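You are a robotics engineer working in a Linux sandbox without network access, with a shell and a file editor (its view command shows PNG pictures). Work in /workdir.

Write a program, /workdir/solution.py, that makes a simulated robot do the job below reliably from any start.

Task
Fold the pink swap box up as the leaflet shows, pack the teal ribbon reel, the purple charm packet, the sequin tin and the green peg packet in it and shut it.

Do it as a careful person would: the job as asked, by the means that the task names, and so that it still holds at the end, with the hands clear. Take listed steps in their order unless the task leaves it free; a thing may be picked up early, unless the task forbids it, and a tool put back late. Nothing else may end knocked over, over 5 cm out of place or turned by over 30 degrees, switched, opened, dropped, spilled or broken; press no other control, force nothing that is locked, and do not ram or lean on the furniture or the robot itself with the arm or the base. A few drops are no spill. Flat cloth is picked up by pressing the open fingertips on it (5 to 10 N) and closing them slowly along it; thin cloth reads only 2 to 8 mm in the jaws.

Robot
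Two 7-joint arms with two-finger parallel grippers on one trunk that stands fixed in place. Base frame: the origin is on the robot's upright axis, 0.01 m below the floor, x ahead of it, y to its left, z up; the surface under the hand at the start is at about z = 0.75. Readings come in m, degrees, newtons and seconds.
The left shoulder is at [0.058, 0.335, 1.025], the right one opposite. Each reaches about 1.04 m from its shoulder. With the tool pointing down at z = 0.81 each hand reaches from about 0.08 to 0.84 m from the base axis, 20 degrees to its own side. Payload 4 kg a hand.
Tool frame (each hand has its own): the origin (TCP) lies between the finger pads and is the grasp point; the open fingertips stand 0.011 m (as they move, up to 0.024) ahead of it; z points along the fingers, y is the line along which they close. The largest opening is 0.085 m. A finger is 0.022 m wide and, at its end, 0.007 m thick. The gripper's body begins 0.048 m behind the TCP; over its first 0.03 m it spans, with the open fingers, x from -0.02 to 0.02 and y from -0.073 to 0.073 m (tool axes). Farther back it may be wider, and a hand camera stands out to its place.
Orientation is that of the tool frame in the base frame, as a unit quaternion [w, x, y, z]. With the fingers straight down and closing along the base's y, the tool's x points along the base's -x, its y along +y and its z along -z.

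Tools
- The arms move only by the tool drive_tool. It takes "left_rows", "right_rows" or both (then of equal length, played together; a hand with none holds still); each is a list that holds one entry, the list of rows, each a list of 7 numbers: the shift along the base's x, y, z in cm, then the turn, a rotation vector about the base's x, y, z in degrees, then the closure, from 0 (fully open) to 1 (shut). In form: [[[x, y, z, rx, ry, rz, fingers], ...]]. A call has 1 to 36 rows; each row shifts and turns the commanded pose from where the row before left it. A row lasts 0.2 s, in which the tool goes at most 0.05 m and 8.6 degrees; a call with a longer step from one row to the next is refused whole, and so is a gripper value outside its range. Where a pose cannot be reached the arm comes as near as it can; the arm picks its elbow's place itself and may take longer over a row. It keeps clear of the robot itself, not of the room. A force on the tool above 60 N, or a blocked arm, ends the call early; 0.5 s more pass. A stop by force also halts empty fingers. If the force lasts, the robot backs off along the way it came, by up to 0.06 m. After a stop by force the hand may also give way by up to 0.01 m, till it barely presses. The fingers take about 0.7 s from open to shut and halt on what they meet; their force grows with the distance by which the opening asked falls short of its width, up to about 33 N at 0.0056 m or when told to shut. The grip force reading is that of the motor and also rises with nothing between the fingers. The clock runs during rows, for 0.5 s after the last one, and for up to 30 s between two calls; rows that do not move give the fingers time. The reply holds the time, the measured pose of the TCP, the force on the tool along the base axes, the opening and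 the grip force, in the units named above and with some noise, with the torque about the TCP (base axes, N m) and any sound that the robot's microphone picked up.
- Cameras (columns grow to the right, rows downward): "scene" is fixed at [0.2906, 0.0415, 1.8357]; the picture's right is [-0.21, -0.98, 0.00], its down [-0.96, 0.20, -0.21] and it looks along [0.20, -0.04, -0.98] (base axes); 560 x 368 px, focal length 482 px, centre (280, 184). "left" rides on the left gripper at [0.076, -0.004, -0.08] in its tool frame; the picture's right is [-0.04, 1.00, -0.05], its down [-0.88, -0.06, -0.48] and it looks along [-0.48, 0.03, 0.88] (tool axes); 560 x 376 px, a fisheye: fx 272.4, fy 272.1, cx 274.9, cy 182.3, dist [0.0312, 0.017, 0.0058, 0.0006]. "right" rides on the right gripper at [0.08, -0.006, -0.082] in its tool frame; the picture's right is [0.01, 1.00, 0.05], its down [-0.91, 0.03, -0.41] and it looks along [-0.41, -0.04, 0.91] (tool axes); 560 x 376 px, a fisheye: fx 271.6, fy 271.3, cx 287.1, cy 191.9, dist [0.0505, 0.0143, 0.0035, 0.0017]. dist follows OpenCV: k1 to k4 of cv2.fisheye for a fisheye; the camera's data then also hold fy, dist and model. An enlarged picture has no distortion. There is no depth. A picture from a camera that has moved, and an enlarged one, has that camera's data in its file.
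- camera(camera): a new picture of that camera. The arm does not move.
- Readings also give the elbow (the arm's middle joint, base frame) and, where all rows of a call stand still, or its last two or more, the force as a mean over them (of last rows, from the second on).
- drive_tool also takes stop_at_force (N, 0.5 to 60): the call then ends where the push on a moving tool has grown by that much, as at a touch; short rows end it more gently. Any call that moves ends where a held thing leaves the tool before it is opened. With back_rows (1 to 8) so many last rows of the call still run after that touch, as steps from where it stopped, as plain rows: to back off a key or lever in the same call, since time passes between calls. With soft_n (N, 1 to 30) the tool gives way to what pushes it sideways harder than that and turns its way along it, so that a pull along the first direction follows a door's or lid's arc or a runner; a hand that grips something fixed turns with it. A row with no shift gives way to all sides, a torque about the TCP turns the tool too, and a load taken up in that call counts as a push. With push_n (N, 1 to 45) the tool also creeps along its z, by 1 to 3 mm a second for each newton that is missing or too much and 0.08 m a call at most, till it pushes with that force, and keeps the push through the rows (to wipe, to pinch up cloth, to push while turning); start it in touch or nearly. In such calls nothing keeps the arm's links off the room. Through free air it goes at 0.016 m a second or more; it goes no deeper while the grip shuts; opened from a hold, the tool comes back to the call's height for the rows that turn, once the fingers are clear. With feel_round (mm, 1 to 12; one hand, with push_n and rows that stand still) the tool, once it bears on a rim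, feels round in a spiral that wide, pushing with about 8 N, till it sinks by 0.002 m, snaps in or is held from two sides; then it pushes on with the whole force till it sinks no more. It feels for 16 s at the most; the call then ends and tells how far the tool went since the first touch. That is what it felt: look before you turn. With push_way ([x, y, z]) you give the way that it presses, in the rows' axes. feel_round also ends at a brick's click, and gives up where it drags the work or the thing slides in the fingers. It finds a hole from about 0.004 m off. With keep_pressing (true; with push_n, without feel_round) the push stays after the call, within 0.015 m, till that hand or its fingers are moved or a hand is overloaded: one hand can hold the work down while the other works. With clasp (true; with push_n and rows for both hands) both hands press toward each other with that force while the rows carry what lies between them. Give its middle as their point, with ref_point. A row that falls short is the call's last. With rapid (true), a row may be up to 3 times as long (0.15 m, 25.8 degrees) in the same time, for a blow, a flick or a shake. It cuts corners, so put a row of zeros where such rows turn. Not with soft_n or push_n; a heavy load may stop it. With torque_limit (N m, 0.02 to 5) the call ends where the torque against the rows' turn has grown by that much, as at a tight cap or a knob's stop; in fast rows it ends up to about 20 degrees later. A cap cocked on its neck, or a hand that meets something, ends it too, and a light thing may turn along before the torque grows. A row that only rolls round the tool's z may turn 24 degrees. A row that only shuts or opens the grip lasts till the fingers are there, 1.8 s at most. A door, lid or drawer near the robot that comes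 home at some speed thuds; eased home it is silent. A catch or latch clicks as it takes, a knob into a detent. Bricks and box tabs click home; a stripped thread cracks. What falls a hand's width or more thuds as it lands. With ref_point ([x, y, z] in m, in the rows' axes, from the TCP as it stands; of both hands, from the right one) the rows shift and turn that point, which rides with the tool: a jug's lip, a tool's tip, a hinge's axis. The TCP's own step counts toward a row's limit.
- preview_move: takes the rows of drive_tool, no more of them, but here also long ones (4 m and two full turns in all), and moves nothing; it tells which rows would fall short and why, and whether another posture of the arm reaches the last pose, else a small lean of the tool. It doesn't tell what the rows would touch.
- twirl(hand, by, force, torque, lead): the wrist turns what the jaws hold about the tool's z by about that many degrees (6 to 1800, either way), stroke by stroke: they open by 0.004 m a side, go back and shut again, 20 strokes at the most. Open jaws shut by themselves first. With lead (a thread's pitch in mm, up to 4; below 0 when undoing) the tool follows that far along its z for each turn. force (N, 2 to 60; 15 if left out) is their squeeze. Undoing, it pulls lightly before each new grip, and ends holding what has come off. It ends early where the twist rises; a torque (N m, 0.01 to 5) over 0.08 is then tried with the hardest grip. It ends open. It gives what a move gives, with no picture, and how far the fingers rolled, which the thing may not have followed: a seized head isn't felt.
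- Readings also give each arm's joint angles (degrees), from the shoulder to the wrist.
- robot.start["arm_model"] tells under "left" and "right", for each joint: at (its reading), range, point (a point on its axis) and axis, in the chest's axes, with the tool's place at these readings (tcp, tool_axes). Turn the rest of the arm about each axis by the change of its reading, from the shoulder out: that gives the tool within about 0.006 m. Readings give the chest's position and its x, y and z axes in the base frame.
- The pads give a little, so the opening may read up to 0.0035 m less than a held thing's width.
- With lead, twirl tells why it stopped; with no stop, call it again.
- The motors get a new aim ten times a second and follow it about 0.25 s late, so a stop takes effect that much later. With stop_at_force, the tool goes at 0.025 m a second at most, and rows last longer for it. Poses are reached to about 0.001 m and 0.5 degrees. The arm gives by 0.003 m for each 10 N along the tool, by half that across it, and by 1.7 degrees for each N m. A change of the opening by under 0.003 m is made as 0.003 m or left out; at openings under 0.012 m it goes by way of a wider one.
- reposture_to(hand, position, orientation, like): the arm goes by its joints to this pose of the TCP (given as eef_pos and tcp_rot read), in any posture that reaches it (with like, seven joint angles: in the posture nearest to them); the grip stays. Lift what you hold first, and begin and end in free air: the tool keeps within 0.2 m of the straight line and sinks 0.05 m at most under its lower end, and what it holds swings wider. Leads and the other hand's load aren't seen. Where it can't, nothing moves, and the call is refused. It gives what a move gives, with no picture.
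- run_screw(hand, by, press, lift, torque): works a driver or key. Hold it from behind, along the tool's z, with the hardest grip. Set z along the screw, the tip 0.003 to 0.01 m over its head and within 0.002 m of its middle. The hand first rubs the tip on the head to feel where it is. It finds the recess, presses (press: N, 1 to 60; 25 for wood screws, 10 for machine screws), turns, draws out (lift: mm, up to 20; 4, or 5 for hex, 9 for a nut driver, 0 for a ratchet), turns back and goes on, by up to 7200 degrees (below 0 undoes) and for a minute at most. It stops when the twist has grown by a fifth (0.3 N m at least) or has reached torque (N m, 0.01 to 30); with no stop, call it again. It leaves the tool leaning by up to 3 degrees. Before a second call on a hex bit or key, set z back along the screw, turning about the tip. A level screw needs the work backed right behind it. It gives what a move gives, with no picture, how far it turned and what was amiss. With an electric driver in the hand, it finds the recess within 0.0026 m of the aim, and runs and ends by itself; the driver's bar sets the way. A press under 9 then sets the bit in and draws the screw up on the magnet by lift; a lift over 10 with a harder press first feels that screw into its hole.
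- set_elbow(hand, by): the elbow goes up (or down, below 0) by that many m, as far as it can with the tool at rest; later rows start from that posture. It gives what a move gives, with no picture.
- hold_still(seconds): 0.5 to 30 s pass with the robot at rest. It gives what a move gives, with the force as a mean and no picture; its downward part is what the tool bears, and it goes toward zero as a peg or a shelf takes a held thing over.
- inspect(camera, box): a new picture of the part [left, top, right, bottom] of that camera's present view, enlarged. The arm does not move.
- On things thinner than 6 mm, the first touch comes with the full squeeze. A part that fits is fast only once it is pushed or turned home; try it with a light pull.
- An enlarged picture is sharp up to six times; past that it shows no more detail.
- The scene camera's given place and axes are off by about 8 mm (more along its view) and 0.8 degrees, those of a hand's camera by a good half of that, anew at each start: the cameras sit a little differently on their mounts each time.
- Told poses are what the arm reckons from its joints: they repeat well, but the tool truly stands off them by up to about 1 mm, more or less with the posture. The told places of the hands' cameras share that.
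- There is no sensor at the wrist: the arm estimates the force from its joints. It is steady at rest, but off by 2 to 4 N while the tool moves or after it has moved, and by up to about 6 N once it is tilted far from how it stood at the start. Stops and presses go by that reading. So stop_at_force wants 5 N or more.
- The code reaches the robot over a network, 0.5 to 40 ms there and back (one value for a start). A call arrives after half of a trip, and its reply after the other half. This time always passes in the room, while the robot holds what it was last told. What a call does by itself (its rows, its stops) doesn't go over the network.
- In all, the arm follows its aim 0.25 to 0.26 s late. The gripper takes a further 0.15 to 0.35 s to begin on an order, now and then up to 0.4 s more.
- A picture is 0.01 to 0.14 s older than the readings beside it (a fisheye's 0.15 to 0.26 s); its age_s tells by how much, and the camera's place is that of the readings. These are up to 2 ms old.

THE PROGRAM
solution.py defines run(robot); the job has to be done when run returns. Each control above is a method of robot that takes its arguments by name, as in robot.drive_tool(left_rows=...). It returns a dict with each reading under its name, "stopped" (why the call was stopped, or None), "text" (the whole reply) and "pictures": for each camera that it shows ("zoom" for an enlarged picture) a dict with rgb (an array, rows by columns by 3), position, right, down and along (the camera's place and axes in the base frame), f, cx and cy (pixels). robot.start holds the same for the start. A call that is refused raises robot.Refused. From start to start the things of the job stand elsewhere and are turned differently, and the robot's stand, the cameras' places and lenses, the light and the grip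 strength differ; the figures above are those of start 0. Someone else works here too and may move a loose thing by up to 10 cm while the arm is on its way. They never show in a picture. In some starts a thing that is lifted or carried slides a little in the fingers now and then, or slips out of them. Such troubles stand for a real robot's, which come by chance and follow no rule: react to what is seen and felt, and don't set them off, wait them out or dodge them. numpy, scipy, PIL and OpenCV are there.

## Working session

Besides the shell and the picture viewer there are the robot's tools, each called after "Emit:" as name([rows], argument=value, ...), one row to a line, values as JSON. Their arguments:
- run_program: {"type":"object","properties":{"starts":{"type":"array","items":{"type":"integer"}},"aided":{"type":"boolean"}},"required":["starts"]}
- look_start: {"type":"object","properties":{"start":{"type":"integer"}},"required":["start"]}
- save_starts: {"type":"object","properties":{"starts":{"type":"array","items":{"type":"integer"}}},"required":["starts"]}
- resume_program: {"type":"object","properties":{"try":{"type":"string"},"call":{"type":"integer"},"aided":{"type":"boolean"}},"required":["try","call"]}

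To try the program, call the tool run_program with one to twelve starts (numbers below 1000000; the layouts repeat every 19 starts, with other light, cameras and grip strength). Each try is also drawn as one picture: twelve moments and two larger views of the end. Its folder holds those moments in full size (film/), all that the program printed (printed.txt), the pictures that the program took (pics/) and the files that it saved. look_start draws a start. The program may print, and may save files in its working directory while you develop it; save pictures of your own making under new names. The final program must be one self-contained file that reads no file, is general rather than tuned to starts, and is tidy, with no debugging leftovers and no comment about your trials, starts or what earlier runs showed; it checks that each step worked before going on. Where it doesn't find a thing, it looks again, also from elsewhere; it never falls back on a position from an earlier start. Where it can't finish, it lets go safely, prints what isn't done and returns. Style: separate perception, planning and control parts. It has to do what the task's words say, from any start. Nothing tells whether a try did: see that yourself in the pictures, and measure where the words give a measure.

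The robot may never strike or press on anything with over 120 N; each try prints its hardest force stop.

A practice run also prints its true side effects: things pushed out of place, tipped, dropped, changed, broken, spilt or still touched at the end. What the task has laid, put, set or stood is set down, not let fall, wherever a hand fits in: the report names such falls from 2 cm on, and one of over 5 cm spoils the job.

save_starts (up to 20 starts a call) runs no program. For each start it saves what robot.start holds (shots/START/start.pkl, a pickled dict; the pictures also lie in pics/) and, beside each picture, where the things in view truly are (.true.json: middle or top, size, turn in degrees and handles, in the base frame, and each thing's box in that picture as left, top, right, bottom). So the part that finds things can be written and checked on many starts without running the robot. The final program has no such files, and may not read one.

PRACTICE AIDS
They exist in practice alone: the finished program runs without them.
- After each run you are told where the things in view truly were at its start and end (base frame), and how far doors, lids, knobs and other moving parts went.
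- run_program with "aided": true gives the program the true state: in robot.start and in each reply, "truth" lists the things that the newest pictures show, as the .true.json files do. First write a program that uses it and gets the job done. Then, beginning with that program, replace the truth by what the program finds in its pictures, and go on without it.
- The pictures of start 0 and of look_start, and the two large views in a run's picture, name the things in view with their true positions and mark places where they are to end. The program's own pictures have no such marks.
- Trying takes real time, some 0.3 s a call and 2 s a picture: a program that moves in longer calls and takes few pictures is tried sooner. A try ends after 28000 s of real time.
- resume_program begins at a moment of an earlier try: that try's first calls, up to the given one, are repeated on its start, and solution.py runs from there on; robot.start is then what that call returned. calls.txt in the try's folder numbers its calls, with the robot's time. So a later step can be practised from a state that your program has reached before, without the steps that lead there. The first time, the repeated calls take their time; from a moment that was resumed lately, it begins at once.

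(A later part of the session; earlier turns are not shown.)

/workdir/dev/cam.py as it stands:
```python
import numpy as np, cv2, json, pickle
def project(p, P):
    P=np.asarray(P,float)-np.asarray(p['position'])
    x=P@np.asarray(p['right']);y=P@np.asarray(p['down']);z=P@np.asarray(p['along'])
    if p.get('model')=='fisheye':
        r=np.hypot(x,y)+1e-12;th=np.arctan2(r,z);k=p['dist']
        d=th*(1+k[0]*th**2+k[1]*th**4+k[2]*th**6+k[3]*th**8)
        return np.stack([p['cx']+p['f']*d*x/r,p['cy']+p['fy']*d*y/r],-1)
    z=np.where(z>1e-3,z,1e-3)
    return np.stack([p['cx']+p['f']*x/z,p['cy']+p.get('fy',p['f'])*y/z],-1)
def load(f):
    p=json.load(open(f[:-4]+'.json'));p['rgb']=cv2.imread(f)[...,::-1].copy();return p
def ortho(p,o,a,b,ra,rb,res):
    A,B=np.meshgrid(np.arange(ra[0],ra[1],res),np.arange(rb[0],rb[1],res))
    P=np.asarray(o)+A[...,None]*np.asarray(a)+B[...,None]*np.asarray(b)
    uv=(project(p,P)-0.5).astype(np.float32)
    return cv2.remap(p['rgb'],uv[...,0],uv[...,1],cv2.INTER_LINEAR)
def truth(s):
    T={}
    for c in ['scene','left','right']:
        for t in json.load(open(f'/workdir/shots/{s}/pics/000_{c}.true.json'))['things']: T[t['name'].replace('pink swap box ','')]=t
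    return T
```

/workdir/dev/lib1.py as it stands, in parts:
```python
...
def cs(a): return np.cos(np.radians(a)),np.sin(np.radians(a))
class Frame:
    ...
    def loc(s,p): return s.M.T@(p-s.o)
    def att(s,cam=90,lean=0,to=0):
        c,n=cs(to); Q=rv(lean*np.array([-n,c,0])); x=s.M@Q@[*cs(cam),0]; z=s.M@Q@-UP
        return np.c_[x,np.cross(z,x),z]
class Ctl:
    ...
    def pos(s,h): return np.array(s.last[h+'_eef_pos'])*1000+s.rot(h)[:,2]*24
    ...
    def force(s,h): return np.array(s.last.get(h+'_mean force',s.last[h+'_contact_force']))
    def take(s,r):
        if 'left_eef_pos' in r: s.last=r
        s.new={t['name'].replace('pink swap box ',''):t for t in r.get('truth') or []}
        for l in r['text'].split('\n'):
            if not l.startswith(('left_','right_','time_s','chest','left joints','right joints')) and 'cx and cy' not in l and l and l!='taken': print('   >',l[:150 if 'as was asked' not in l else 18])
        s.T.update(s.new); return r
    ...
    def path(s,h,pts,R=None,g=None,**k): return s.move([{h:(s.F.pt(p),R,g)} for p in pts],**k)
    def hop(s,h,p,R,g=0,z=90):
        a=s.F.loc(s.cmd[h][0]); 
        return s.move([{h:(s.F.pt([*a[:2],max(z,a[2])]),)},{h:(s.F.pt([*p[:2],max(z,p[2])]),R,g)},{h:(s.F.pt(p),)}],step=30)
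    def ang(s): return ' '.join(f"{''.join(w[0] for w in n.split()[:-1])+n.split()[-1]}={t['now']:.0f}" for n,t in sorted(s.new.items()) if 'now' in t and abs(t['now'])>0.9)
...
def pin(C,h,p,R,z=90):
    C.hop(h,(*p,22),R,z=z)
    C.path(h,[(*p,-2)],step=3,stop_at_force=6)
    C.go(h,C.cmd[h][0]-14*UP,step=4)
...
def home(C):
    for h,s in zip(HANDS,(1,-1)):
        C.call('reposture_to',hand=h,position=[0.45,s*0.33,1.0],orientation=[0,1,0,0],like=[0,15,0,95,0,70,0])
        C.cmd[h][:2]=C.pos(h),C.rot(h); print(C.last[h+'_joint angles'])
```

```bash
cd /workdir && cat > /tmp/t.py <<'E'
import sys; sys.path.insert(0,'dev')
from cam import *
for s in list(range(19))+[19,38,57,20,39,24,27,29]:
    T=truth(s); b=T['pink swap box']; l=T.get('lid')
    c=np.array(b['centre']); 
    o=f"{s:2d} {c[0]:.3f} {c[1]:.3f} {c[2]:.3f} yaw {b['yaw']} sz {b.get('size')} lid {np.linalg.norm(np.array(l['centre'])-c):.4f} "
    for n in('teal ribbon reel','purple charm packet','sequin tin','green peg packet'):
        if n in T: o+=f" {n[0]}({T[n]['centre'][0]:.2f},{T[n]['centre'][1]:.2f})"
    print(o)
print(truth(19).keys())
E
python3 /tmp/t.py
```

```text
 0 0.480 0.058 0.751 yaw -176.0 sz [0.163, 0.173, 0.003] lid 0.2164  t(0.59,0.38) p(0.64,-0.38) s(0.43,0.41) g(0.50,-0.31)
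 1 0.507 -0.028 0.746 yaw -176.0 sz [0.163, 0.173, 0.003] lid 0.2166  t(0.61,0.17) p(0.82,0.20) s(0.33,-0.41) g(0.43,-0.49)
 2 0.490 0.122 0.738 yaw 155.0 sz [0.163, 0.173, 0.003] lid 0.2160  t(0.77,0.26) p(0.54,-0.26) s(0.70,-0.41) g(0.37,0.35)
 3 0.651 -0.078 0.732 yaw 163.0 sz [0.163, 0.173, 0.003] lid 0.2164  t(0.57,0.13) p(0.80,-0.53) s(0.67,0.24) g(0.48,-0.50)
 4 0.403 0.144 0.740 yaw 176.0 sz [0.163, 0.173, 0.003] lid 0.2156  t(0.50,-0.17) p(0.35,0.44) s(0.61,0.44) g(0.59,-0.35)
 5 0.493 0.102 0.733 yaw -159.0 sz [0.163, 0.173, 0.003] lid 0.2162  t(0.63,0.29) p(0.83,0.32) s(0.36,-0.27) g(0.37,-0.13)
 6 0.400 0.136 0.746 yaw 170.0 sz [0.163, 0.173, 0.003] lid 0.2165  t(0.40,0.50) p(0.58,-0.12) s(0.46,-0.30) g(0.40,0.38)
 7 0.518 -0.134 0.737 yaw -175.0 sz [0.163, 0.173, 0.003] lid 0.2158  t(0.55,-0.58) p(0.68,0.08) s(0.46,-0.52) g(0.57,0.12)
 8 0.506 -0.081 0.744 yaw -9.0 sz [0.163, 0.173, 0.003] lid 0.2167  t(0.56,-0.38) p(0.76,0.38) s(0.37,-0.30) g(0.63,0.37)
 9 0.544 0.028 0.739 yaw 174.0 sz [0.163, 0.173, 0.003] lid 0.2163  t(0.51,0.48) p(0.65,-0.36) s(0.44,0.31) g(0.75,-0.32)
10 0.484 -0.096 0.744 yaw -20.0 sz [0.163, 0.173, 0.003] lid 0.2170  t(0.74,-0.37) p(0.49,0.48) s(0.48,0.36) g(0.45,-0.39)
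11 0.550 0.120 0.748 yaw -145.0 sz [0.163, 0.173, 0.003] lid 0.2158  t(0.62,-0.25) p(0.51,0.51) s(0.47,-0.15) g(0.62,0.40)
12 0.502 0.056 0.733 yaw 171.0 sz [0.163, 0.173, 0.003] lid 0.2157  t(0.71,0.39) p(0.60,-0.31) s(0.74,-0.31) g(0.44,0.43)
13 0.562 0.046 0.747 yaw 16.0 sz [0.163, 0.173, 0.003] lid 0.2159  t(0.64,-0.23) p(0.71,-0.44) s(0.69,0.37) g(0.49,0.44)
14 0.520 0.113 0.744 yaw 162.0 sz [0.163, 0.173, 0.003] lid 0.2166  t(0.55,0.36) p(0.81,-0.23) s(0.64,0.35) g(0.64,-0.28)Traceback (most recent call last):
  File "/tmp/t.py", line 6, in <module>
    o=f"{s:2d} {c[0]:.3f} {c[1]:.3f} {c[2]:.3f} yaw {b['yaw']} sz {b.get('size')} lid {np.linalg.norm(np.array(l['centre'])-c):.4f} "
                                                                                                               ~^^^^^^^^^^
TypeError: 'NoneType' object is not subscriptable
```

```bash
cd /workdir && sed -i "s/l=T.get('lid')/l=T.get('lid',b)/; s/list(range(19))+/list(range(15,19))+/" /tmp/t.py && python3 /tmp/t.py; python3 -c "
import json; d=json.load(open('shots/19/pics/000_scene.true.json'))
for t in d['things'][:7]: print(t)
print([k for k in d])"
cat > /tmp/o.py <<'E'
import sys; sys.path.insert(0,'dev')
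from cam import *
ims=[]
for s in list(range(19))+[19]:
    T=truth(s); z=T['pink swap box']['centre'][2]
    p=load(f'shots/{s}/pics/000_scene.png')
    im=ortho(p,[0,0,z],[0,-1,0],[-1,0,0],(-.65,.65),(-1.0,-.15),.003)
    cv2.putText(im,str(s),(5,20),0,.7,(255,0,0),2)
    for x in (.3,.4,.5,.6,.7): cv2.line(im,(212,int((1-x)/.003)),(221,int((1-x)/.003)),(0,0,255))
    ims.append(im)
cv2.imwrite('v/a.png',np.vstack([np.hstack(ims[i:i+4]) for i in range(0,20,4)])[...,::-1])
E
python3 /tmp/o.py
```

```text
15 0.579 0.137 0.733 yaw -150.0 sz [0.163, 0.173, 0.003] lid 0.0000  t(0.51,0.51) p(0.38,0.37) s(0.56,-0.27) g(0.72,-0.22)
16 0.482 0.017 0.740 yaw -150.0 sz [0.163, 0.173, 0.003] lid 0.2163  t(0.47,0.26) p(0.48,-0.36) s(0.71,0.22) g(0.46,-0.53)
17 0.584 0.108 0.748 yaw 155.0 sz [0.163, 0.173, 0.003] lid 0.2160  t(0.65,0.38) p(0.61,-0.22) s(0.43,0.22) g(0.56,-0.33)
18 0.496 0.243 0.747 yaw -170.0 sz [0.163, 0.173, 0.003] lid 0.2162  t(0.33,0.60) p(0.38,0.03) s(0.64,-0.12) g(0.40,0.52)
19 0.480 0.058 0.751 yaw -176.0 sz [0.163, 0.173, 0.003] lid 0.2164  t(0.59,0.38) p(0.64,-0.38) s(0.43,0.41) g(0.50,-0.31)
38 0.480 0.058 0.751 yaw -176.0 sz [0.163, 0.173, 0.003] lid 0.2164  t(0.59,0.38) p(0.64,-0.38) s(0.43,0.41) g(0.50,-0.31)
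57 0.480 0.058 0.751 yaw -176.0 sz [0.163, 0.173, 0.003] lid 0.2164  t(0.59,0.38) p(0.64,-0.38) s(0.43,0.41) g(0.50,-0.31)
20 0.507 -0.028 0.746 yaw -176.0 sz [0.163, 0.173, 0.003] lid 0.2166  t(0.61,0.17) p(0.82,0.20) s(0.33,-0.41) g(0.43,-0.49)
39 0.507 -0.028 0.746 yaw -176.0 sz [0.163, 0.173, 0.003] lid 0.2166  t(0.61,0.17) p(0.82,0.20) s(0.33,-0.41) g(0.43,-0.49)
24 0.493 0.102 0.733 yaw -159.0 sz [0.163, 0.173, 0.003] lid 0.2162  t(0.63,0.29) p(0.83,0.32) s(0.36,-0.27) g(0.37,-0.13)
27 0.506 -0.081 0.744 yaw -9.0 sz [0.163, 0.173, 0.003] lid 0.2167  t(0.56,-0.38) p(0.76,0.38) s(0.37,-0.30) g(0.63,0.37)
29 0.484 -0.096 0.744 yaw -20.0 sz [0.163, 0.173, 0.003] lid 0.2170  t(0.74,-0.37) p(0.49,0.48) s(0.48,0.36) g(0.45,-0.39)
dict_keys(['pink swap box', 'teal ribbon reel', 'inside', 'purple charm packet', 'sequin tin', 'green peg packet', 'wall top', 'inner wall', 'front wall', 'lid', 'left front ear', 'right lid wing', 'back wall', 'right back ear', 'right front ear', 'lid flap'])
{'name': 'pink swap box', 'centre': [0.48, 0.058, 0.751], 'size': [0.163, 0.173, 0.003], 'yaw': -176.0, 'tilt': 0, 'foot_top_z': [0.75, 0.753], 'box': [221, 171, 313, 259]}
{'name': 'teal ribbon reel', 'centre': [0.595, 0.382, 0.759], 'size': [0.048, 0.048, 0.018], 'yaw': 146.0, 'tilt': 0, 'foot_top_z': [0.75, 0.768], 'box': [109, 189, 130, 210]}
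{'name': 'pink swap box inside', 'top': [0.48, 0.057, 0.753], 'size': [0.136, 0.136], 'yaw': -176.0}
{'name': 'purple charm packet', 'centre': [0.643, -0.376, 0.759], 'size': [0.052, 0.035, 0.019], 'yaw': -118.0, 'tilt': 0, 'foot_top_z': [0.75, 0.769]}
{'name': 'sequin tin', 'centre': [0.426, 0.412, 0.76], 'size': [0.047, 0.047, 0.019], 'yaw': 52.0, 'tilt': 0, 'foot_top_z': [0.75, 0.769], 'box': [108, 263, 131, 285]}
{'name': 'green peg packet', 'centre': [0.497, -0.311, 0.758], 'size': [0.059, 0.034, 0.017], 'yaw': 176.0, 'tilt': 0, 'foot_top_z': [0.75, 0.767], 'box': [409, 158, 427, 181]}
{'name': 'pink swap box wall top', 'centre': [0.471, 0.196, 0.751], 'moves': 'turns', 'axis': [1.0, 0.06, 0.0], 'pivot': [0.472, 0.193, 0.751], 'now': -0.0, 'shut_open': [90.0, 0.0], 'box': [199, 200, 220, 265]}
['time_s', 'things']
```

View /workdir/v/a.png

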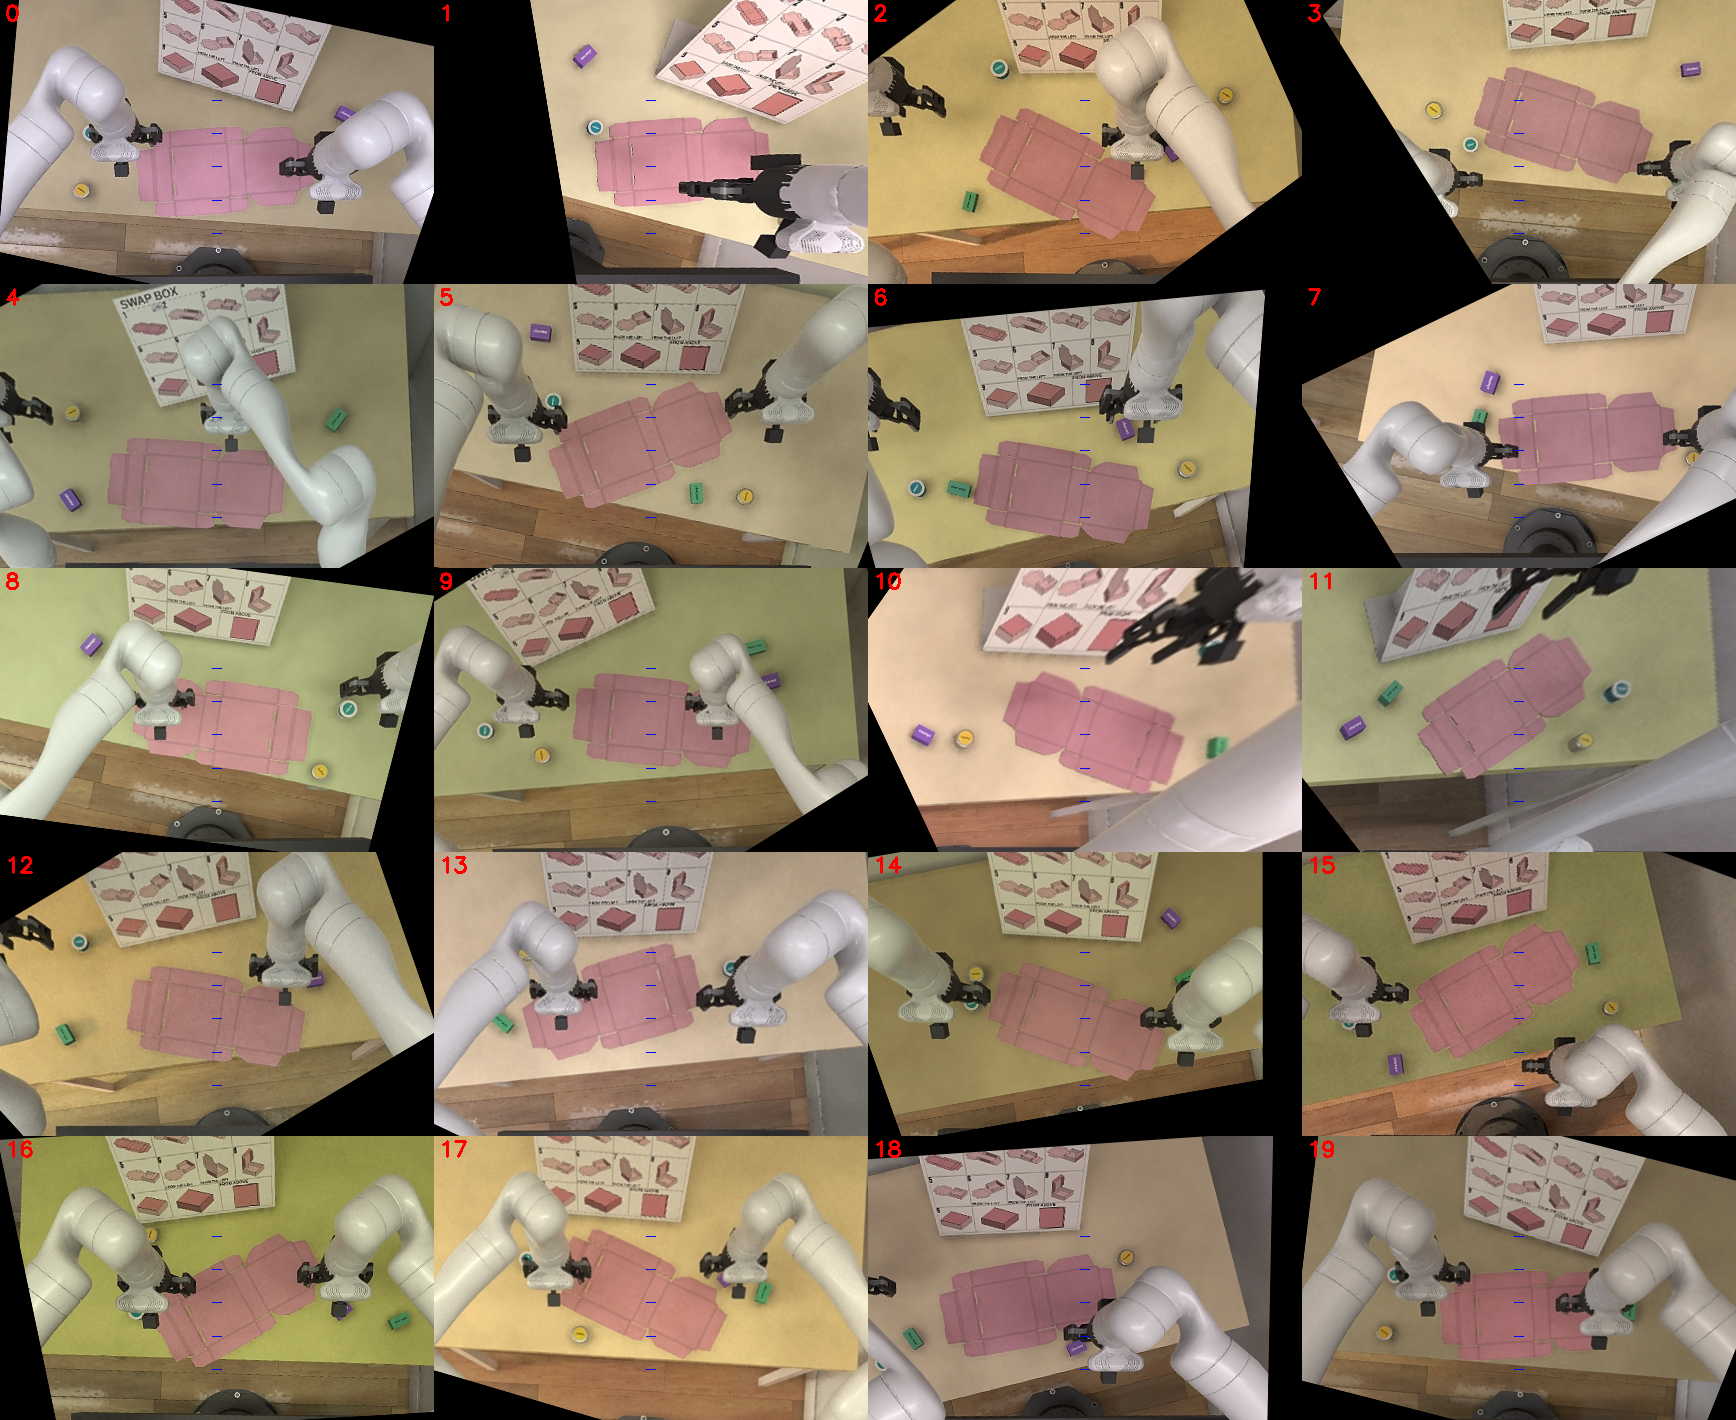

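```bash
cd /workdir
cat > dev/e7.py <<'E'
def run(robot):
    C=Ctl(robot); F=C.F=Frame([480,58.4,749.7],93.57); A,B=F.A,F.B; h=B
    home(C)
    for cam in (180,270):
        o=[]
        for d in ((2,5,8,12,18,25,32,40) if cam==180 else (2,10,30,40)):
            C.hop(h,(-60,200,-d),F.att(cam),z=-50 if o else 30)
            C.path(h,[(-60,130,-d)],step=4,stop_at_force=6); o.append((d,round(F.loc(C.pos(h))[1],1)))
            C.path(h,[(-60,200,-d)])
        print('shape',cam,o)
    C.hop(h,(-60,200,60),F.att(270))
    pin(C,A,(20,0),F.att(270,40,0))
    for cam,lean,half in((270,2,11),(180,2,6.5)):
      for k,(inter,da) in enumerate(((5,1),(5,3),(8,3),(8,1),(11,1),(11,3))):
        s=1 if k%2 else -1
        R=F.att(cam,lean,90*s); hinge=np.array([-10,s*81.5,1.6]); out=np.array([0,s,0.]); width=48.5
        arc=lambda r,a,dz=0: hinge+(half+r*cs(a)[0])*out+(r*cs(a)[1]+dz)*UP
        if k==0: C.hop(h,(-120,0,40),R,z=30)
        else: C.path(h,[(-100,-s*100,30),(-100,s*100,30)])
        C.hop(h,arc(width+5,0,8),R,z=20)
        C.path(h,[arc(width+5,0,-3.5)],step=3)
        dz=C.F.loc(C.pos(h))[2]-1.6-.7
        C.path(h,[arc(width+4,0,dz),arc(width-inter,0,dz)],step=3,still=2)
        t=f'{cam} s{s} i{inter} da{da} z{dz+2.3:.1f} at {np.round(F.loc(C.pos(h))[1:]*[s,1]-[half,0],1)} F{np.round((F.M.T@C.force(h))[1:],1)}'
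        C.path(h,[arc(width-inter,a,dz) for a in range(da,25,da)],step=3,still=2)
        print(t,'-> e',np.round((F.M.T@(C.pos(h)-C.cmd[h][0]))[1:]*[s,1],1),np.round((F.M.T@C.force(h))[1:],1),C.ang(),C.T['pink swap box']['centre'][0])
        C.path(h,[arc(width+10,25),arc(width+10,40),(-10,s*120,40),(-10,s*120,2),(-10,s*120,2),(-10,s*120,10)],step=12)
E
sed -i "s/if not l.startswith(('left_','right_','time_s','chest','left joints','right joints'))/if not l.startswith(('left_','right_','time_s','chest','left joints','right joints')) and 'as was asked' not in l/" dev/lib1.py; cat dev/lib1.py dev/e7.py > solution.py
```

```text
(no output)
```

Emit:
run_program(starts=[0,19,38], aided=true)

```text
start 0: the program ran to its end; ended at 263 s after 114 calls; force stops 0; side effects: swap box is still touched; picture: runs/017_start0/film.png
truly, at the start (base frame, m): pink swap box middle [0.48, 0.058, 0.751], turned -176.0 degrees; teal ribbon reel middle [0.595, 0.382, 0.759], turned 146.0 degrees; pink swap box inside top [0.48, 0.057, 0.753], turned -176.0 degrees; purple charm packet middle [0.643, -0.376, 0.759], turned -118.0 degrees; sequin tin middle [0.426, 0.412, 0.76], turned 52.0 degrees; green peg packet middle [0.497, -0.311, 0.758], turned 176.0 degrees; pink swap box wall top middle [0.471, 0.196, 0.751], turned to -0.0 degrees (shut 90.0, open 0.0); pink swap box inner wall middle [0.47, 0.223, 0.751], turned to 0.0 degrees (shut 90.0, open 0.0); pink swap box front wall middle [0.473, 0.169, 0.751], turned to -0.0 degrees (shut 90.0, open 0.0); pink swap box left front ear middle [0.578, 0.177, 0.751], turned to -0.0 degrees (shut 90.0, open 0.0); pink swap box right front ear middle [0.368, 0.164, 0.751], turned to -0.0 degrees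 (shut 90.0, open 0.0); pink swap box right lid wing middle [0.398, -0.167, 0.751], turned to 0.0 degrees (shut 90.0, open 0.0); pink swap box lid middle [0.493, -0.158, 0.751], turned to 0.0 degrees (shut 90.0, open 0.0); pink swap box left side middle [0.585, 0.065, 0.751], turned to 0.0 degrees (shut 90.0, open 0.0); pink swap box lid flap middle [0.5, -0.258, 0.751], turned to 0.0 degrees (shut 90.0, open 0.0); pink swap box right back ear middle [0.382, -0.058, 0.751], turned to 0.0 degrees (shut 90.0, open 0.0)
truly, at the end (base frame, m): pink swap box middle [0.482, 0.057, 0.751], turned -177.0 degrees; teal ribbon reel middle [0.595, 0.382, 0.759], turned 146.0 degrees; pink swap box inside top [0.482, 0.055, 0.753], turned -177.0 degrees; purple charm packet middle [0.643, -0.376, 0.759], turned -118.0 degrees; sequin tin middle [0.426, 0.412, 0.76], turned 52.0 degrees; green peg packet middle [0.497, -0.311, 0.758], turned 176.0 degrees; pink swap box right side middle [0.377, 0.051, 0.751], turned to -0.0 degrees (shut 90.0, open 0.0); pink swap box front wall middle [0.476, 0.167, 0.751], turned to 0.1 degrees (shut 90.0, open 0.0); pink swap box wall top middle [0.475, 0.194, 0.752], turned to -0.0 degrees (shut 90.0, open 0.0); pink swap box right back ear middle [0.383, -0.059, 0.751], turned to 0.1 degrees (shut 90.0, open 0.0); pink swap box left side middle [0.587, 0.062, 0.754], turned to 5.6 degrees (shut 90.0, open 0.0); pink swap box right front ear middle [0.371, 0.163, 0.751], turned to 0.1 degrees (shut 90.0, open 0.0); pink swap box inner wall middle [0.473, 0.221, 0.752], turned to -0.0 degrees (shut 90.0, open 0.0); pink swap box left front ear middle [0.581, 0.175, 0.754], turned to 0.0 degrees (shut 90.0, open 0.0); pink swap box back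 wall middle [0.488, -0.054, 0.751], turned to 0.0 degrees (shut 90.0, open 0.0); pink swap box left back ear middle [0.593, -0.048, 0.754], turned to 0.0 degrees (shut 90.0, open 0.0)
truly, parts that move: pink swap box wall top turns from 90 (shut) to 0 (open) degrees: -0 at the start, -0 to -0 on the way, -0 at the end; pink swap box inner wall turns from 90 (shut) to 0 (open) degrees: 0 at the start, 0 to 0 on the way, -0 at the end; pink swap box front wall turns from 90 (shut) to 0 (open) degrees: -0 at the start, -0 to 0.1 on the way, 0.1 at the end; pink swap box left front ear turns from 90 (shut) to 0 (open) degrees: -0 at the start, -0 to -0 on the way, 0 at the end; pink swap box right front ear turns from 90 (shut) to 0 (open) degrees: -0 at the start, -0 to 0.1 on the way, 0.1 at the end; pink swap box right lid wing turns from 90 (shut) to 0 (open) degrees: 0 at the start, 0 to 0 on the way, 0 at the end; pink swap box lid turns from 90 (shut) to 0 (open) degrees: 0 at the start, 0 to 0 on the way, -0 at the end; pink swap box left side turns from 90 (shut) to 0 (open) degrees: 0 at the start, 0 to 23.4 on the way, 5.6 at the end
[-2.5, 13.9, -2.9, 99.3, 0.6, 66.7, -0.6]
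[-0.7, 13.9, -0.4, 99.3, -0.1, 66.8, 0.3]
shape 180 [(2, np.float64(158.1)), (5, np.float64(166.0)), (8, np.float64(166.4)), (12, np.float64(167.4)), (18, np.float64(167.6)), (25, np.float64(167.6)), (32, np.float64(168.1)), (40, np.float64(172.4))]
shape 270 [(2, np.float64(165.6)), (10, np.float64(165.7)), (30, np.float64(165.7)), (40, np.float64(167.4))]
270 s-1 i5 da1 z0.4 at [129.5   0.8] F[-8.4  1. ] -> e [-0.6 -0.1] [0.2 0.2]  0.48
270 s1 i5 da3 z0.1 at [1.291e+02 1.000e-01] F[7.2 5.7] -> e [-0.1 -0.8] [ 0.6 -0.3]  0.48
270 s-1 i8 da3 z0.6 at [129.    1.4] F[-11.1  -0.1] -> e [ 7.2 -0.4] [-12.5  -1.9] lside=19 0.479
270 s1 i8 da1 z0.1 at [129.9   0.5] F[12.3  6.9] -> e [ 8.1 -4. ] [ 9.2 -2.6] lside=3 rside=14 0.481
270 s-1 i11 da1 z0.6 at [127.8   2.9] F[-14.5  -0.1] -> e [8.6 1.6] [-12.6  -2.2] lside=22 0.478
270 s1 i11 da3 z0.2 at [129.8   0.3] F[15.2  8.8] -> e [ 9.4 -4.1] [11.4 -2. ] lside=5 rside=12 0.483
180 s-1 i5 da1 z0.3 at [130.4   0.8] F[-10.    0.7] -> e [ 5.1 -1.1] [-9.5 -2. ] lside=23 0.482
180 s1 i5 da3 z0.3 at [126.9   0.2] F[3.1 4.1] -> e [ 0.6 -1.3] [-0.8 -0.4] lside=6 rside=1 0.482
180 s-1 i8 da3 z0.4 at [128.2   1.6] F[-12.4   1.7] -> e [ 6.1 -0.3] [-10.7  -1. ] lside=23 0.481
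180 s1 i8 da1 z0.2 at [127.5   0.4] F[7.2 6.4] -> e [ 0.5 -1.9] [0.1 0.5] lside=6 0.481
180 s-1 i11 da1 z0.2 at [125.    0.9] F[-10.5   2.3] -> e [ 5.7 -1.1] [-10.   -1.3] lside=20 0.477
180 s1 i11 da3 z0.2 at [129.5   0.2] F[16.4  9.5] -> e [ 8.8 -4.9] [11.8 -0.9] lside=6 rside=11 0.482

start 19: the program ran to its end; ended at 265 s after 114 calls; force stops 0; side effects: swap box is still touched; picture: runs/017_start19/film.png
truly, at the start (base frame, m): pink swap box middle [0.48, 0.058, 0.751], turned -176.0 degrees; teal ribbon reel middle [0.595, 0.382, 0.759], turned 146.0 degrees; pink swap box inside top [0.48, 0.057, 0.753], turned -176.0 degrees; purple charm packet middle [0.643, -0.376, 0.759], turned -118.0 degrees; sequin tin middle [0.426, 0.412, 0.76], turned 52.0 degrees; green peg packet middle [0.497, -0.311, 0.758], turned 176.0 degrees; pink swap box wall top middle [0.471, 0.196, 0.751], turned to -0.0 degrees (shut 90.0, open 0.0); pink swap box inner wall middle [0.47, 0.223, 0.751], turned to 0.0 degrees (shut 90.0, open 0.0); pink swap box front wall middle [0.473, 0.169, 0.751], turned to -0.0 degrees (shut 90.0, open 0.0); pink swap box lid middle [0.493, -0.158, 0.751], turned to 0.0 degrees (shut 90.0, open 0.0); pink swap box left front ear middle [0.578, 0.177, 0.751], turned to -0.0 degrees (shut 90.0, open 0.0); pink swap box right lid wing middle [0.398, -0.167, 0.751], turned to 0.0 degrees (shut 90.0, open 0.0); pink swap box back wall middle [0.487, -0.052, 0.751], turned to -0.0 degrees (shut 90.0, open 0.0); pink swap box right back ear middle [0.382, -0.058, 0.751], turned to 0.0 degrees (shut 90.0, open 0.0); pink swap box right front ear middle [0.368, 0.164, 0.751], turned to -0.0 degrees (shut 90.0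, open 0.0); pink swap box lid flap middle [0.5, -0.258, 0.751], turned to 0.0 degrees (shut 90.0, open 0.0)
truly, at the end (base frame, m): pink swap box middle [0.482, 0.057, 0.751], turned -177.0 degrees; teal ribbon reel middle [0.595, 0.382, 0.759], turned 146.0 degrees; pink swap box inside top [0.482, 0.055, 0.753], turned -177.0 degrees; purple charm packet middle [0.643, -0.376, 0.759], turned -118.0 degrees; sequin tin middle [0.426, 0.412, 0.76], turned 52.0 degrees; green peg packet middle [0.497, -0.311, 0.758], turned 176.0 degrees; pink swap box right side middle [0.376, 0.051, 0.751], turned to -0.0 degrees (shut 90.0, open 0.0); pink swap box front wall middle [0.476, 0.167, 0.751], turned to 0.1 degrees (shut 90.0, open 0.0); pink swap box wall top middle [0.474, 0.195, 0.751], turned to -0.0 degrees (shut 90.0, open 0.0); pink swap box right back ear middle [0.382, -0.059, 0.752], turned to 0.4 degrees (shut 90.0, open 0.0); pink swap box left side middle [0.587, 0.062, 0.754], turned to 5.2 degrees (shut 90.0, open 0.0); pink swap box right front ear middle [0.37, 0.163, 0.752], turned to 0.3 degrees (shut 90.0, open 0.0); pink swap box inner wall middle [0.473, 0.222, 0.752], turned to -0.0 degrees (shut 90.0, open 0.0); pink swap box left front ear middle [0.581, 0.175, 0.754], turned to 0.0 degrees (shut 90.0, open 0.0); pink swap box back wall middle [0.488, -0.054, 0.751], turned to 0.0 degrees (shut 90.0, open 0.0); pink swap box left back ear middle [0.593, -0.048, 0.754], turned to 0.0 degrees (shut 90.0, open 0.0)
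truly, parts that move: pink swap box wall top turns from 90 (shut) to 0 (open) degrees: -0 at the start, -0 to -0 on the way, -0 at the end; pink swap box inner wall turns from 90 (shut) to 0 (open) degrees: 0 at the start, 0 to 0 on the way, -0 at the end; pink swap box front wall turns from 90 (shut) to 0 (open) degrees: -0 at the start, -0 to 0.1 on the way, 0.1 at the end; pink swap box lid turns from 90 (shut) to 0 (open) degrees: 0 at the start, 0 to 0 on the way, -0 at the end; pink swap box left front ear turns from 90 (shut) to 0 (open) degrees: -0 at the start, -0 to -0 on the way, 0 at the end; pink swap box right lid wing turns from 90 (shut) to 0 (open) degrees: 0 at the start, 0 to 0 on the way, 0 at the end; pink swap box back wall turns from 90 (shut) to 0 (open) degrees: -0 at the start, -0 to -0 on the way, 0 at the end; pink swap box right back ear turns from 90 (shut) to 0 (open) degrees: 0 at the start, 0 to 0.4 on the way, 0.4 at the end
[-1.0, 14.0, -1.0, 99.1, 0.4, 67.0, -0.3]
[0.8, 13.9, 1.5, 99.2, -0.6, 66.9, 1.0]
shape 180 [(2, np.float64(161.3)), (5, np.float64(162.7)), (8, np.float64(167.4)), (12, np.float64(168.5)), (18, np.float64(168.4)), (25, np.float64(168.8)), (32, np.float64(169.4)), (40, np.float64(172.6))]
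shape 270 [(2, np.float64(166.4)), (10, np.float64(166.9)), (30, np.float64(166.7)), (40, np.float64(168.2))]
270 s-1 i5 da1 z0.0 at [128.1  -0.3] F[-6.6  0.6] -> e [-1.2 -0.6] [0.2 0.4]  0.48
270 s1 i5 da3 z-0.4 at [ 1.302e+02 -1.000e-01] F[6.  4.2] -> e [ 0.3 -0.4] [-0.6  0.1]  0.48
270 s-1 i8 da3 z-0.4 at [128.4   1.3] F[-11.5  -0.6] -> e [-1.1 -0.2] [-2.8  0. ] lside=2 0.479
270 s1 i8 da1 z-0.2 at [ 1.308e+02 -1.000e-01] F[12.7  7.9] -> e [ 8.1 -4.2] [ 9.5 -2.3] lside=2 rside=14 0.482
270 s-1 i11 da1 z-0.4 at [127.2   2.3] F[-13.4   1. ] -> e [8.1 1.4] [-13.7  -0.9] lside=21 0.479
270 s1 i11 da3 z-0.4 at [129.4  -0.4] F[14.6  6.2] -> e [ 9.3 -4.1] [11.4 -1.8] lside=4 rside=12 0.484
180 s-1 i5 da1 z-0.7 at [130.2  -0.2] F[-9.8  1.1] -> e [ 4.8 -1.7] [-9.7 -1.9] lside=22 0.483
180 s1 i5 da3 z-0.4 at [126.8  -0.6] F[3.4 4.2] -> e [ 0.5 -1. ] [-0.1  0.9] lside=5 rside=1 0.483
180 s-1 i8 da3 z-0.8 at [ 1.27e+02 -1.00e-01] F[-7.6  1.4] -> e [ 4.7 -1. ] [-8.7 -1.4] lside=22 0.48
180 s1 i8 da1 z-0.4 at [128.8  -0.4] F[9.  5.5] -> e [ 8.1 -3.9] [ 7.9 -1.8] lside=5 rside=14 0.481
180 s-1 i11 da1 z-0.6 at [124.3  -0.4] F[-8.   2.2] -> e [ 5.  -1.2] [-9.1 -1.7] lside=20 0.477
180 s1 i11 da3 z-0.4 at [129.9  -0.2] F[14.1  8.2] -> e [10.3 -4.6] [12.  -1.2] lside=5 rside=12 0.482

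start 38: the program ran to its end; ended at 260 s after 114 calls; force stops 0; side effects: swap box is still touched; picture: runs/017_start38/film.png
truly, at the start (base frame, m): pink swap box middle [0.48, 0.058, 0.751], turned -176.0 degrees; teal ribbon reel middle [0.595, 0.382, 0.759], turned 146.0 degrees; pink swap box inside top [0.48, 0.057, 0.753], turned -176.0 degrees; purple charm packet middle [0.643, -0.376, 0.759], turned -118.0 degrees; sequin tin middle [0.426, 0.412, 0.76], turned 52.0 degrees; green peg packet middle [0.497, -0.311, 0.758], turned 176.0 degrees; pink swap box right lid wing middle [0.398, -0.167, 0.751], turned to 0.0 degrees (shut 90.0, open 0.0); pink swap box lid middle [0.493, -0.158, 0.751], turned to 0.0 degrees (shut 90.0, open 0.0); pink swap box right back ear middle [0.382, -0.058, 0.751], turned to 0.0 degrees (shut 90.0, open 0.0); pink swap box back wall middle [0.487, -0.052, 0.751], turned to -0.0 degrees (shut 90.0, open 0.0); pink swap box inner wall middle [0.47, 0.223, 0.751], turned to 0.0 degrees (shut 90.0, open 0.0); pink swap box wall top middle [0.471, 0.196, 0.751], turned to -0.0 degrees (shut 90.0, open 0.0); pink swap box front wall middle [0.473, 0.169, 0.751], turned to -0.0 degrees (shut 90.0, open 0.0); pink swap box lid flap middle [0.5, -0.258, 0.751], turned to 0.0 degrees (shut 90.0, open 0.0); pink swap box left lid wing middle [0.589, -0.155, 0.751], turned to 0.0 degrees (shut 90.0, open 0.0); pink swap box left front ear middle [0.578, 0.177, 0.751], turned to -0.0 degrees (shut 90.0, open 0.0)
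truly, at the end (base frame, m): pink swap box middle [0.483, 0.056, 0.751], turned -178.0 degrees; teal ribbon reel middle [0.595, 0.382, 0.759], turned 146.0 degrees; pink swap box inside top [0.483, 0.054, 0.753], turned -178.0 degrees; purple charm packet middle [0.643, -0.376, 0.759], turned -118.0 degrees; sequin tin middle [0.426, 0.412, 0.76], turned 52.0 degrees; green peg packet middle [0.497, -0.311, 0.758], turned 176.0 degrees; pink swap box right side middle [0.378, 0.052, 0.751], turned to -0.0 degrees (shut 90.0, open 0.0); pink swap box front wall middle [0.479, 0.167, 0.751], turned to 0.1 degrees (shut 90.0, open 0.0); pink swap box wall top middle [0.477, 0.194, 0.751], turned to -0.0 degrees (shut 90.0, open 0.0); pink swap box right back ear middle [0.382, -0.059, 0.751], turned to 0.1 degrees (shut 90.0, open 0.0); pink swap box left side middle [0.589, 0.06, 0.754], turned to 6.2 degrees (shut 90.0, open 0.0); pink swap box right front ear middle [0.373, 0.164, 0.751], turned to 0.1 degrees (shut 90.0, open 0.0); pink swap box inner wall middle [0.476, 0.221, 0.751], turned to -0.0 degrees (shut 90.0, open 0.0); pink swap box left front ear middle [0.584, 0.173, 0.754], turned to 0.0 degrees (shut 90.0, open 0.0); pink swap box back wall middle [0.488, -0.055, 0.751], turned to 0.0 degrees (shut 90.0, open 0.0); pink swap box left back ear middle [0.593, -0.05, 0.754], turned to 0.0 degrees (shut 90.0, open 0.0)
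truly, parts that move: pink swap box right lid wing turns from 90 (shut) to 0 (open) degrees: 0 at the start, 0 to 0 on the way, 0 at the end; pink swap box lid turns from 90 (shut) to 0 (open) degrees: 0 at the start, 0 to 0 on the way, -0 at the end; pink swap box right back ear turns from 90 (shut) to 0 (open) degrees: 0 at the start, 0 to 0.1 on the way, 0.1 at the end; pink swap box back wall turns from 90 (shut) to 0 (open) degrees: -0 at the start, -0 to -0 on the way, 0 at the end; pink swap box inner wall turns from 90 (shut) to 0 (open) degrees: 0 at the start, 0 to 0 on the way, -0 at the end; pink swap box wall top turns from 90 (shut) to 0 (open) degrees: -0 at the start, -0 to -0 on the way, -0 at the end; pink swap box front wall turns from 90 (shut) to 0 (open) degrees: -0 at the start, -0 to 0.1 on the way, 0.1 at the end; pink swap box lid flap turns from 90 (shut) to 0 (open) degrees: 0 at the start, 0 to 0 on the way, 0 at the end
[0.6, 13.9, 0.9, 99.3, -0.2, 66.9, 0.5]
[-0.2, 13.8, 0.0, 99.5, 0.0, 66.6, 0.4]
shape 180 [(2, np.float64(160.6)), (5, np.float64(165.2)), (8, np.float64(166.6)), (12, np.float64(167.6)), (18, np.float64(167.8)), (25, np.float64(167.8)), (32, np.float64(168.0)), (40, np.float64(172.0))]
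shape 270 [(2, np.float64(166.0)), (10, np.float64(166.1)), (30, np.float64(166.3)), (40, np.float64(168.1))]
270 s-1 i5 da1 z0.5 at [128.8   0.7] F[-9.4  0.6] -> e [ 4.3 -0.7] [-9.3 -2.3] lside=19 0.479
270 s1 i5 da3 z0.1 at [129.6   0.2] F[7.6 3.8] -> e [-0.3 -0.3] [ 0.3 -1. ] lside=3 0.482
270 s-1 i8 da3 z0.4 at [128.    1.7] F[-10.3  -0.3] -> e [ 5.7 -0.1] [-9.6 -2.4] lside=22 0.479
270 s1 i8 da1 z0.3 at [128.8   0.3] F[9.8 4.7] -> e [ 6.9 -4. ] [ 9.5 -4.6] lside=4 rside=14 0.483
270 s-1 i11 da1 z0.3 at [126.7   2.3] F[-12.2   0.7] -> e [7.5 0.6] [-12.2  -1.3] lside=23 0.478
270 s1 i11 da3 z0.3 at [1.274e+02 1.000e-01] F[12.4  5.5] -> e [ 8.6 -4.3] [11.1 -4.2] lside=5 rside=13 0.484
180 s-1 i5 da1 z0.2 at [1.298e+02 1.000e-01] F[-8.2 -0.2] -> e [ 4.1 -2.6] [-7.4 -1.8] lside=21 0.481
180 s1 i5 da3 z0.1 at [1.281e+02 1.000e-01] F[3.  4.8] -> e [-0.5 -1.5] [-0.9 -1. ] lside=5 0.481
180 s-1 i8 da3 z0.3 at [130.3   1.7] F[-12.1   0.6] -> e [7.2 0.1] [-11.8  -0.1] lside=24 0.478
180 s1 i8 da1 z0.2 at [1.295e+02 1.000e-01] F[10.8  6.8] -> e [ 0.3 -1.9] [1. 0.] lside=6 0.482
180 s-1 i11 da1 z0.3 at [128.9   2.5] F[-12.3   2.3] -> e [8.6 1.6] [-12.4   0.4] lside=25 0.476
180 s1 i11 da3 z0.2 at [128.6   0.2] F[12.6  9.8] -> e [ 8.  -4.7] [ 9.5 -1.9] lside=6 rside=12 0.483
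```

```bash
cd /workdir && cut -c1-190 runs/006_start0/printed.txt | grep -v '>' | head -50; echo; cut -c1-170 runs/007_start0/printed.txt | grep -v '>'| head -40
```

```text
  stopped: stopped in row 10 (right hand): the force on the tool changed by as much as was asked; the commanded pose now lies on the row's line, as far along as the tool got
2 pin right [456.1  40.  773.2] err [0. 0. 0.] F [3.7 1.  0.6] |  [0.48, 0.058, 0.751] -176.0 0
3 pin right [456.2  40.  773.1] err [ 0.1  0.  10.9] F [ 0.5 -0.7 21.4] |  [0.48, 0.058, 0.751] -176.0 0
4 down left [625.5  67.1 773.6] err [-1.2 -0.1  0.9] F [-2.2  0.6 -1.3] |  [0.48, 0.059, 0.751] -176.0 0
5 in left [619.3  67.  774.6] err [5.6 0.7 1.9] F [11.   0.1 -0.8] | left side=1 [0.48, 0.059, 0.751] -176.0 0
6 arc 10 left [618.4  67.7 780.3] err [4.8 1.4 0.3] F [10.9 -0.3 -2.1] | left side=8 [0.479, 0.059, 0.751] -176.0 0
7 arc 20 left [616.1  68.1 787.7] err [4.4 1.9 0.6] F [12.6 -1.  -2. ] | left side=16 [0.479, 0.059, 0.751] -176.0 0
8 arc 30 left [613.7  68.3 795.1] err [5.1 2.3 1.4] F [ 9.5  0.6 -2.7] | left side=26 [0.479, 0.059, 0.751] -176.0 0
9 arc 40 left [609.5  68.1 802.1] err [5.1 2.3 2.4] F [10.7  0.8 -0.7] | left side=35 [0.479, 0.059, 0.751] -176.0 0
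10 arc 50 left [604.6  67.9 808. ] err [5.3 2.5 3.1] F [10.9  1.9 -0.3] | left side=44 [0.479, 0.059, 0.751] -176.0 0
13 off left [629.7  67.7 799.2] err [-1.   0.3  0.5] F [ 2.4  0.6 -0.4] | left side=18 [0.479, 0.059, 0.751] -176.0 0
14 push -95 left [589.9  64.9 809.7] err [4.1 0.3 6. ] F [ 7.5 -0.1  3.5] | left side=67 [0.479, 0.059, 0.751] -176.0 0
15 off left [624.9  67.4 798.8] err [-0.8  0.3  0.1] F [-1.   1.1 -0.8] | left side=32 [0.479, 0.059, 0.751] -176.0 0
16 push -83 left [575.3  64.4 805.9] err [1.5 0.5 2.2] F [ 1.5  1.3 -1.2] | left side=86 [0.479, 0.06, 0.751] -176.0 0
17 off left [624.2  67.7 799.4] err [-1.5  0.6  0.7] F [ 0.2  0.1 -3.5] | left side=43 [0.479, 0.06, 0.751] -176.0 0
18 wait left [624.3  67.7 799.6] err [-1.4  0.6  0.9] F [ 0.1  0.3 -3.6] | left side=43 [0.479, 0.06, 0.751] -176.0 0
19 push -73 left [565.1  65.7 804.1] err [1.3 2.5 0.4] F [ 6.  -0.9 -5.3] | left side=104 [0.479, 0.06, 0.751] -176.0 0
20 off left [623.7  68.4 799.6] err [-2.   1.3  0.9] F [ 0.  -0.9 -0.1] | left side=52 [0.479, 0.06, 0.751] -176.0 0
21 push -63 left [554.2  64.8 805.3] err [0.3 2.2 1.6] F [ 7.8  0.4 -2. ] | left side=121 [0.479, 0.06, 0.751] -176.0 0
22 off left [623.9  69.6 799.5] err [-1.8  2.5  0.8] F [ 0.9 -0.3 -2.5] | left side=62 [0.479, 0.06, 0.751] -176.0 0
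23 push -50 left [542.   64.5 806.8] err [1.1 2.7 3.1] F [ 5.8 -0.8 -1.8] | left side=135 left back ear=-1 left front ear=-1 [0.479, 0.06, 0.751] -176.0 0
24 off left [623.6  70.  799.4] err [-2.1  2.9  0.7] F [ 0.2  1.3 -3.9] | left side=70 left back ear=-1 left front ear=-1 [0.479, 0.06, 0.751] -176.0 0
25 wait left [623.6  70.  799.6] err [-2.1  2.9  0.9] F [ 0.   1.2 -3.9] | left side=70 left back ear=-1 left front ear=-1 [0.48, 0.06, 0.751] -176.0 0

1 push -50 30 0 left [543.9  62.3 804.5] err [3.  0.5 0.8] F [ 6.1 -1.2 -0.5] | left side=135 left back ear=-2 left front ear=-2 [0.48, 0.06, 0.751] -176.0 0
2 off left [616.2  66.5 803.3] err [ 0.5  0.  -0.4] F [-0.4 -0.7 -1.3] | left side=75 left back ear=-1 left front ear=-1 [0.48, 0.06, 0.751] -176.0 0
4 push -50 30 15 left [543.8  62.  804.5] err [2.9 0.2 0.8] F [ 5.7  0.9 -1.4] | left side=135 left back ear=-2 left front ear=-2 [0.479, 0.06, 0.751] -176.0 0
5 off left [615.9  65.7 802.9] err [ 0.2 -0.8 -0.8] F [ 0.6  0.4 -3.7] | left side=80 left back ear=-1 left front ear=-1 [0.479, 0.06, 0.751] -176.0 0
6 push -38 20 0 left [539.   61.2 799.5] err [10.1  0.1  5.8] F [13.4  1.1  3. ] | left side=144 left back ear=-21 left front ear=-21 [0.479, 0.06, 0.751] -176.0 0
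7 off left [616.5  65.7 803. ] err [ 0.8 -0.8 -0.7] F [ 1.6 -0.2 -2.2] | left side=83 left back ear=-7 left front ear=-7 [0.479, 0.06, 0.751] -176.0 0
8 push -35 10 0 left [536.2  60.8 793.8] err [10.3 -0.1 10.1] F [12.3  2.4  9.8] | left side=153 left back ear=-49 left front ear=-49 [0.479, 0.06, 0.751] -176.0 0
9 off left [616.8  65.8 802.9] err [ 1.1 -0.7 -0.8] F [-1.3  1.3 -0.6] | left side=87 left back ear=-29 left front ear=-29 [0.479, 0.06, 0.751] -176.0 0
10 push -35 2 0 left [533.5  60.1 789.2] err [ 7.6 -0.8 13.5] F [ 8.2  3.3 19.2] | left side=161 left back ear=-79 left front ear=-79 [0.479, 0.06, 0.751] -176.0 0
11 off left [616.5  65.2 803.6] err [ 0.8 -1.3 -0.1] F [ 0.   0.6 -1.5] | left side=91 left back ear=-38 left front ear=-38 [0.479, 0.06, 0.751] -176.0 0
13 push -35 -2 5 left [533.4  59.2 788.9] err [ 7.5 -1.7 17.2] F [ 3.9  4.4 25.5] | left side=162 left back ear=-79 left front ear=-79 [0.479, 0.06, 0.751] -176.0 0
14 off left [617.2  65.4 803.7] err [ 1.5 -1.1 -0. ] F [ 0.3  1.2 -2. ] | left side=96 left back ear=-45 left front ear=-44 [0.479, 0.06, 0.751] -176.0 0
```

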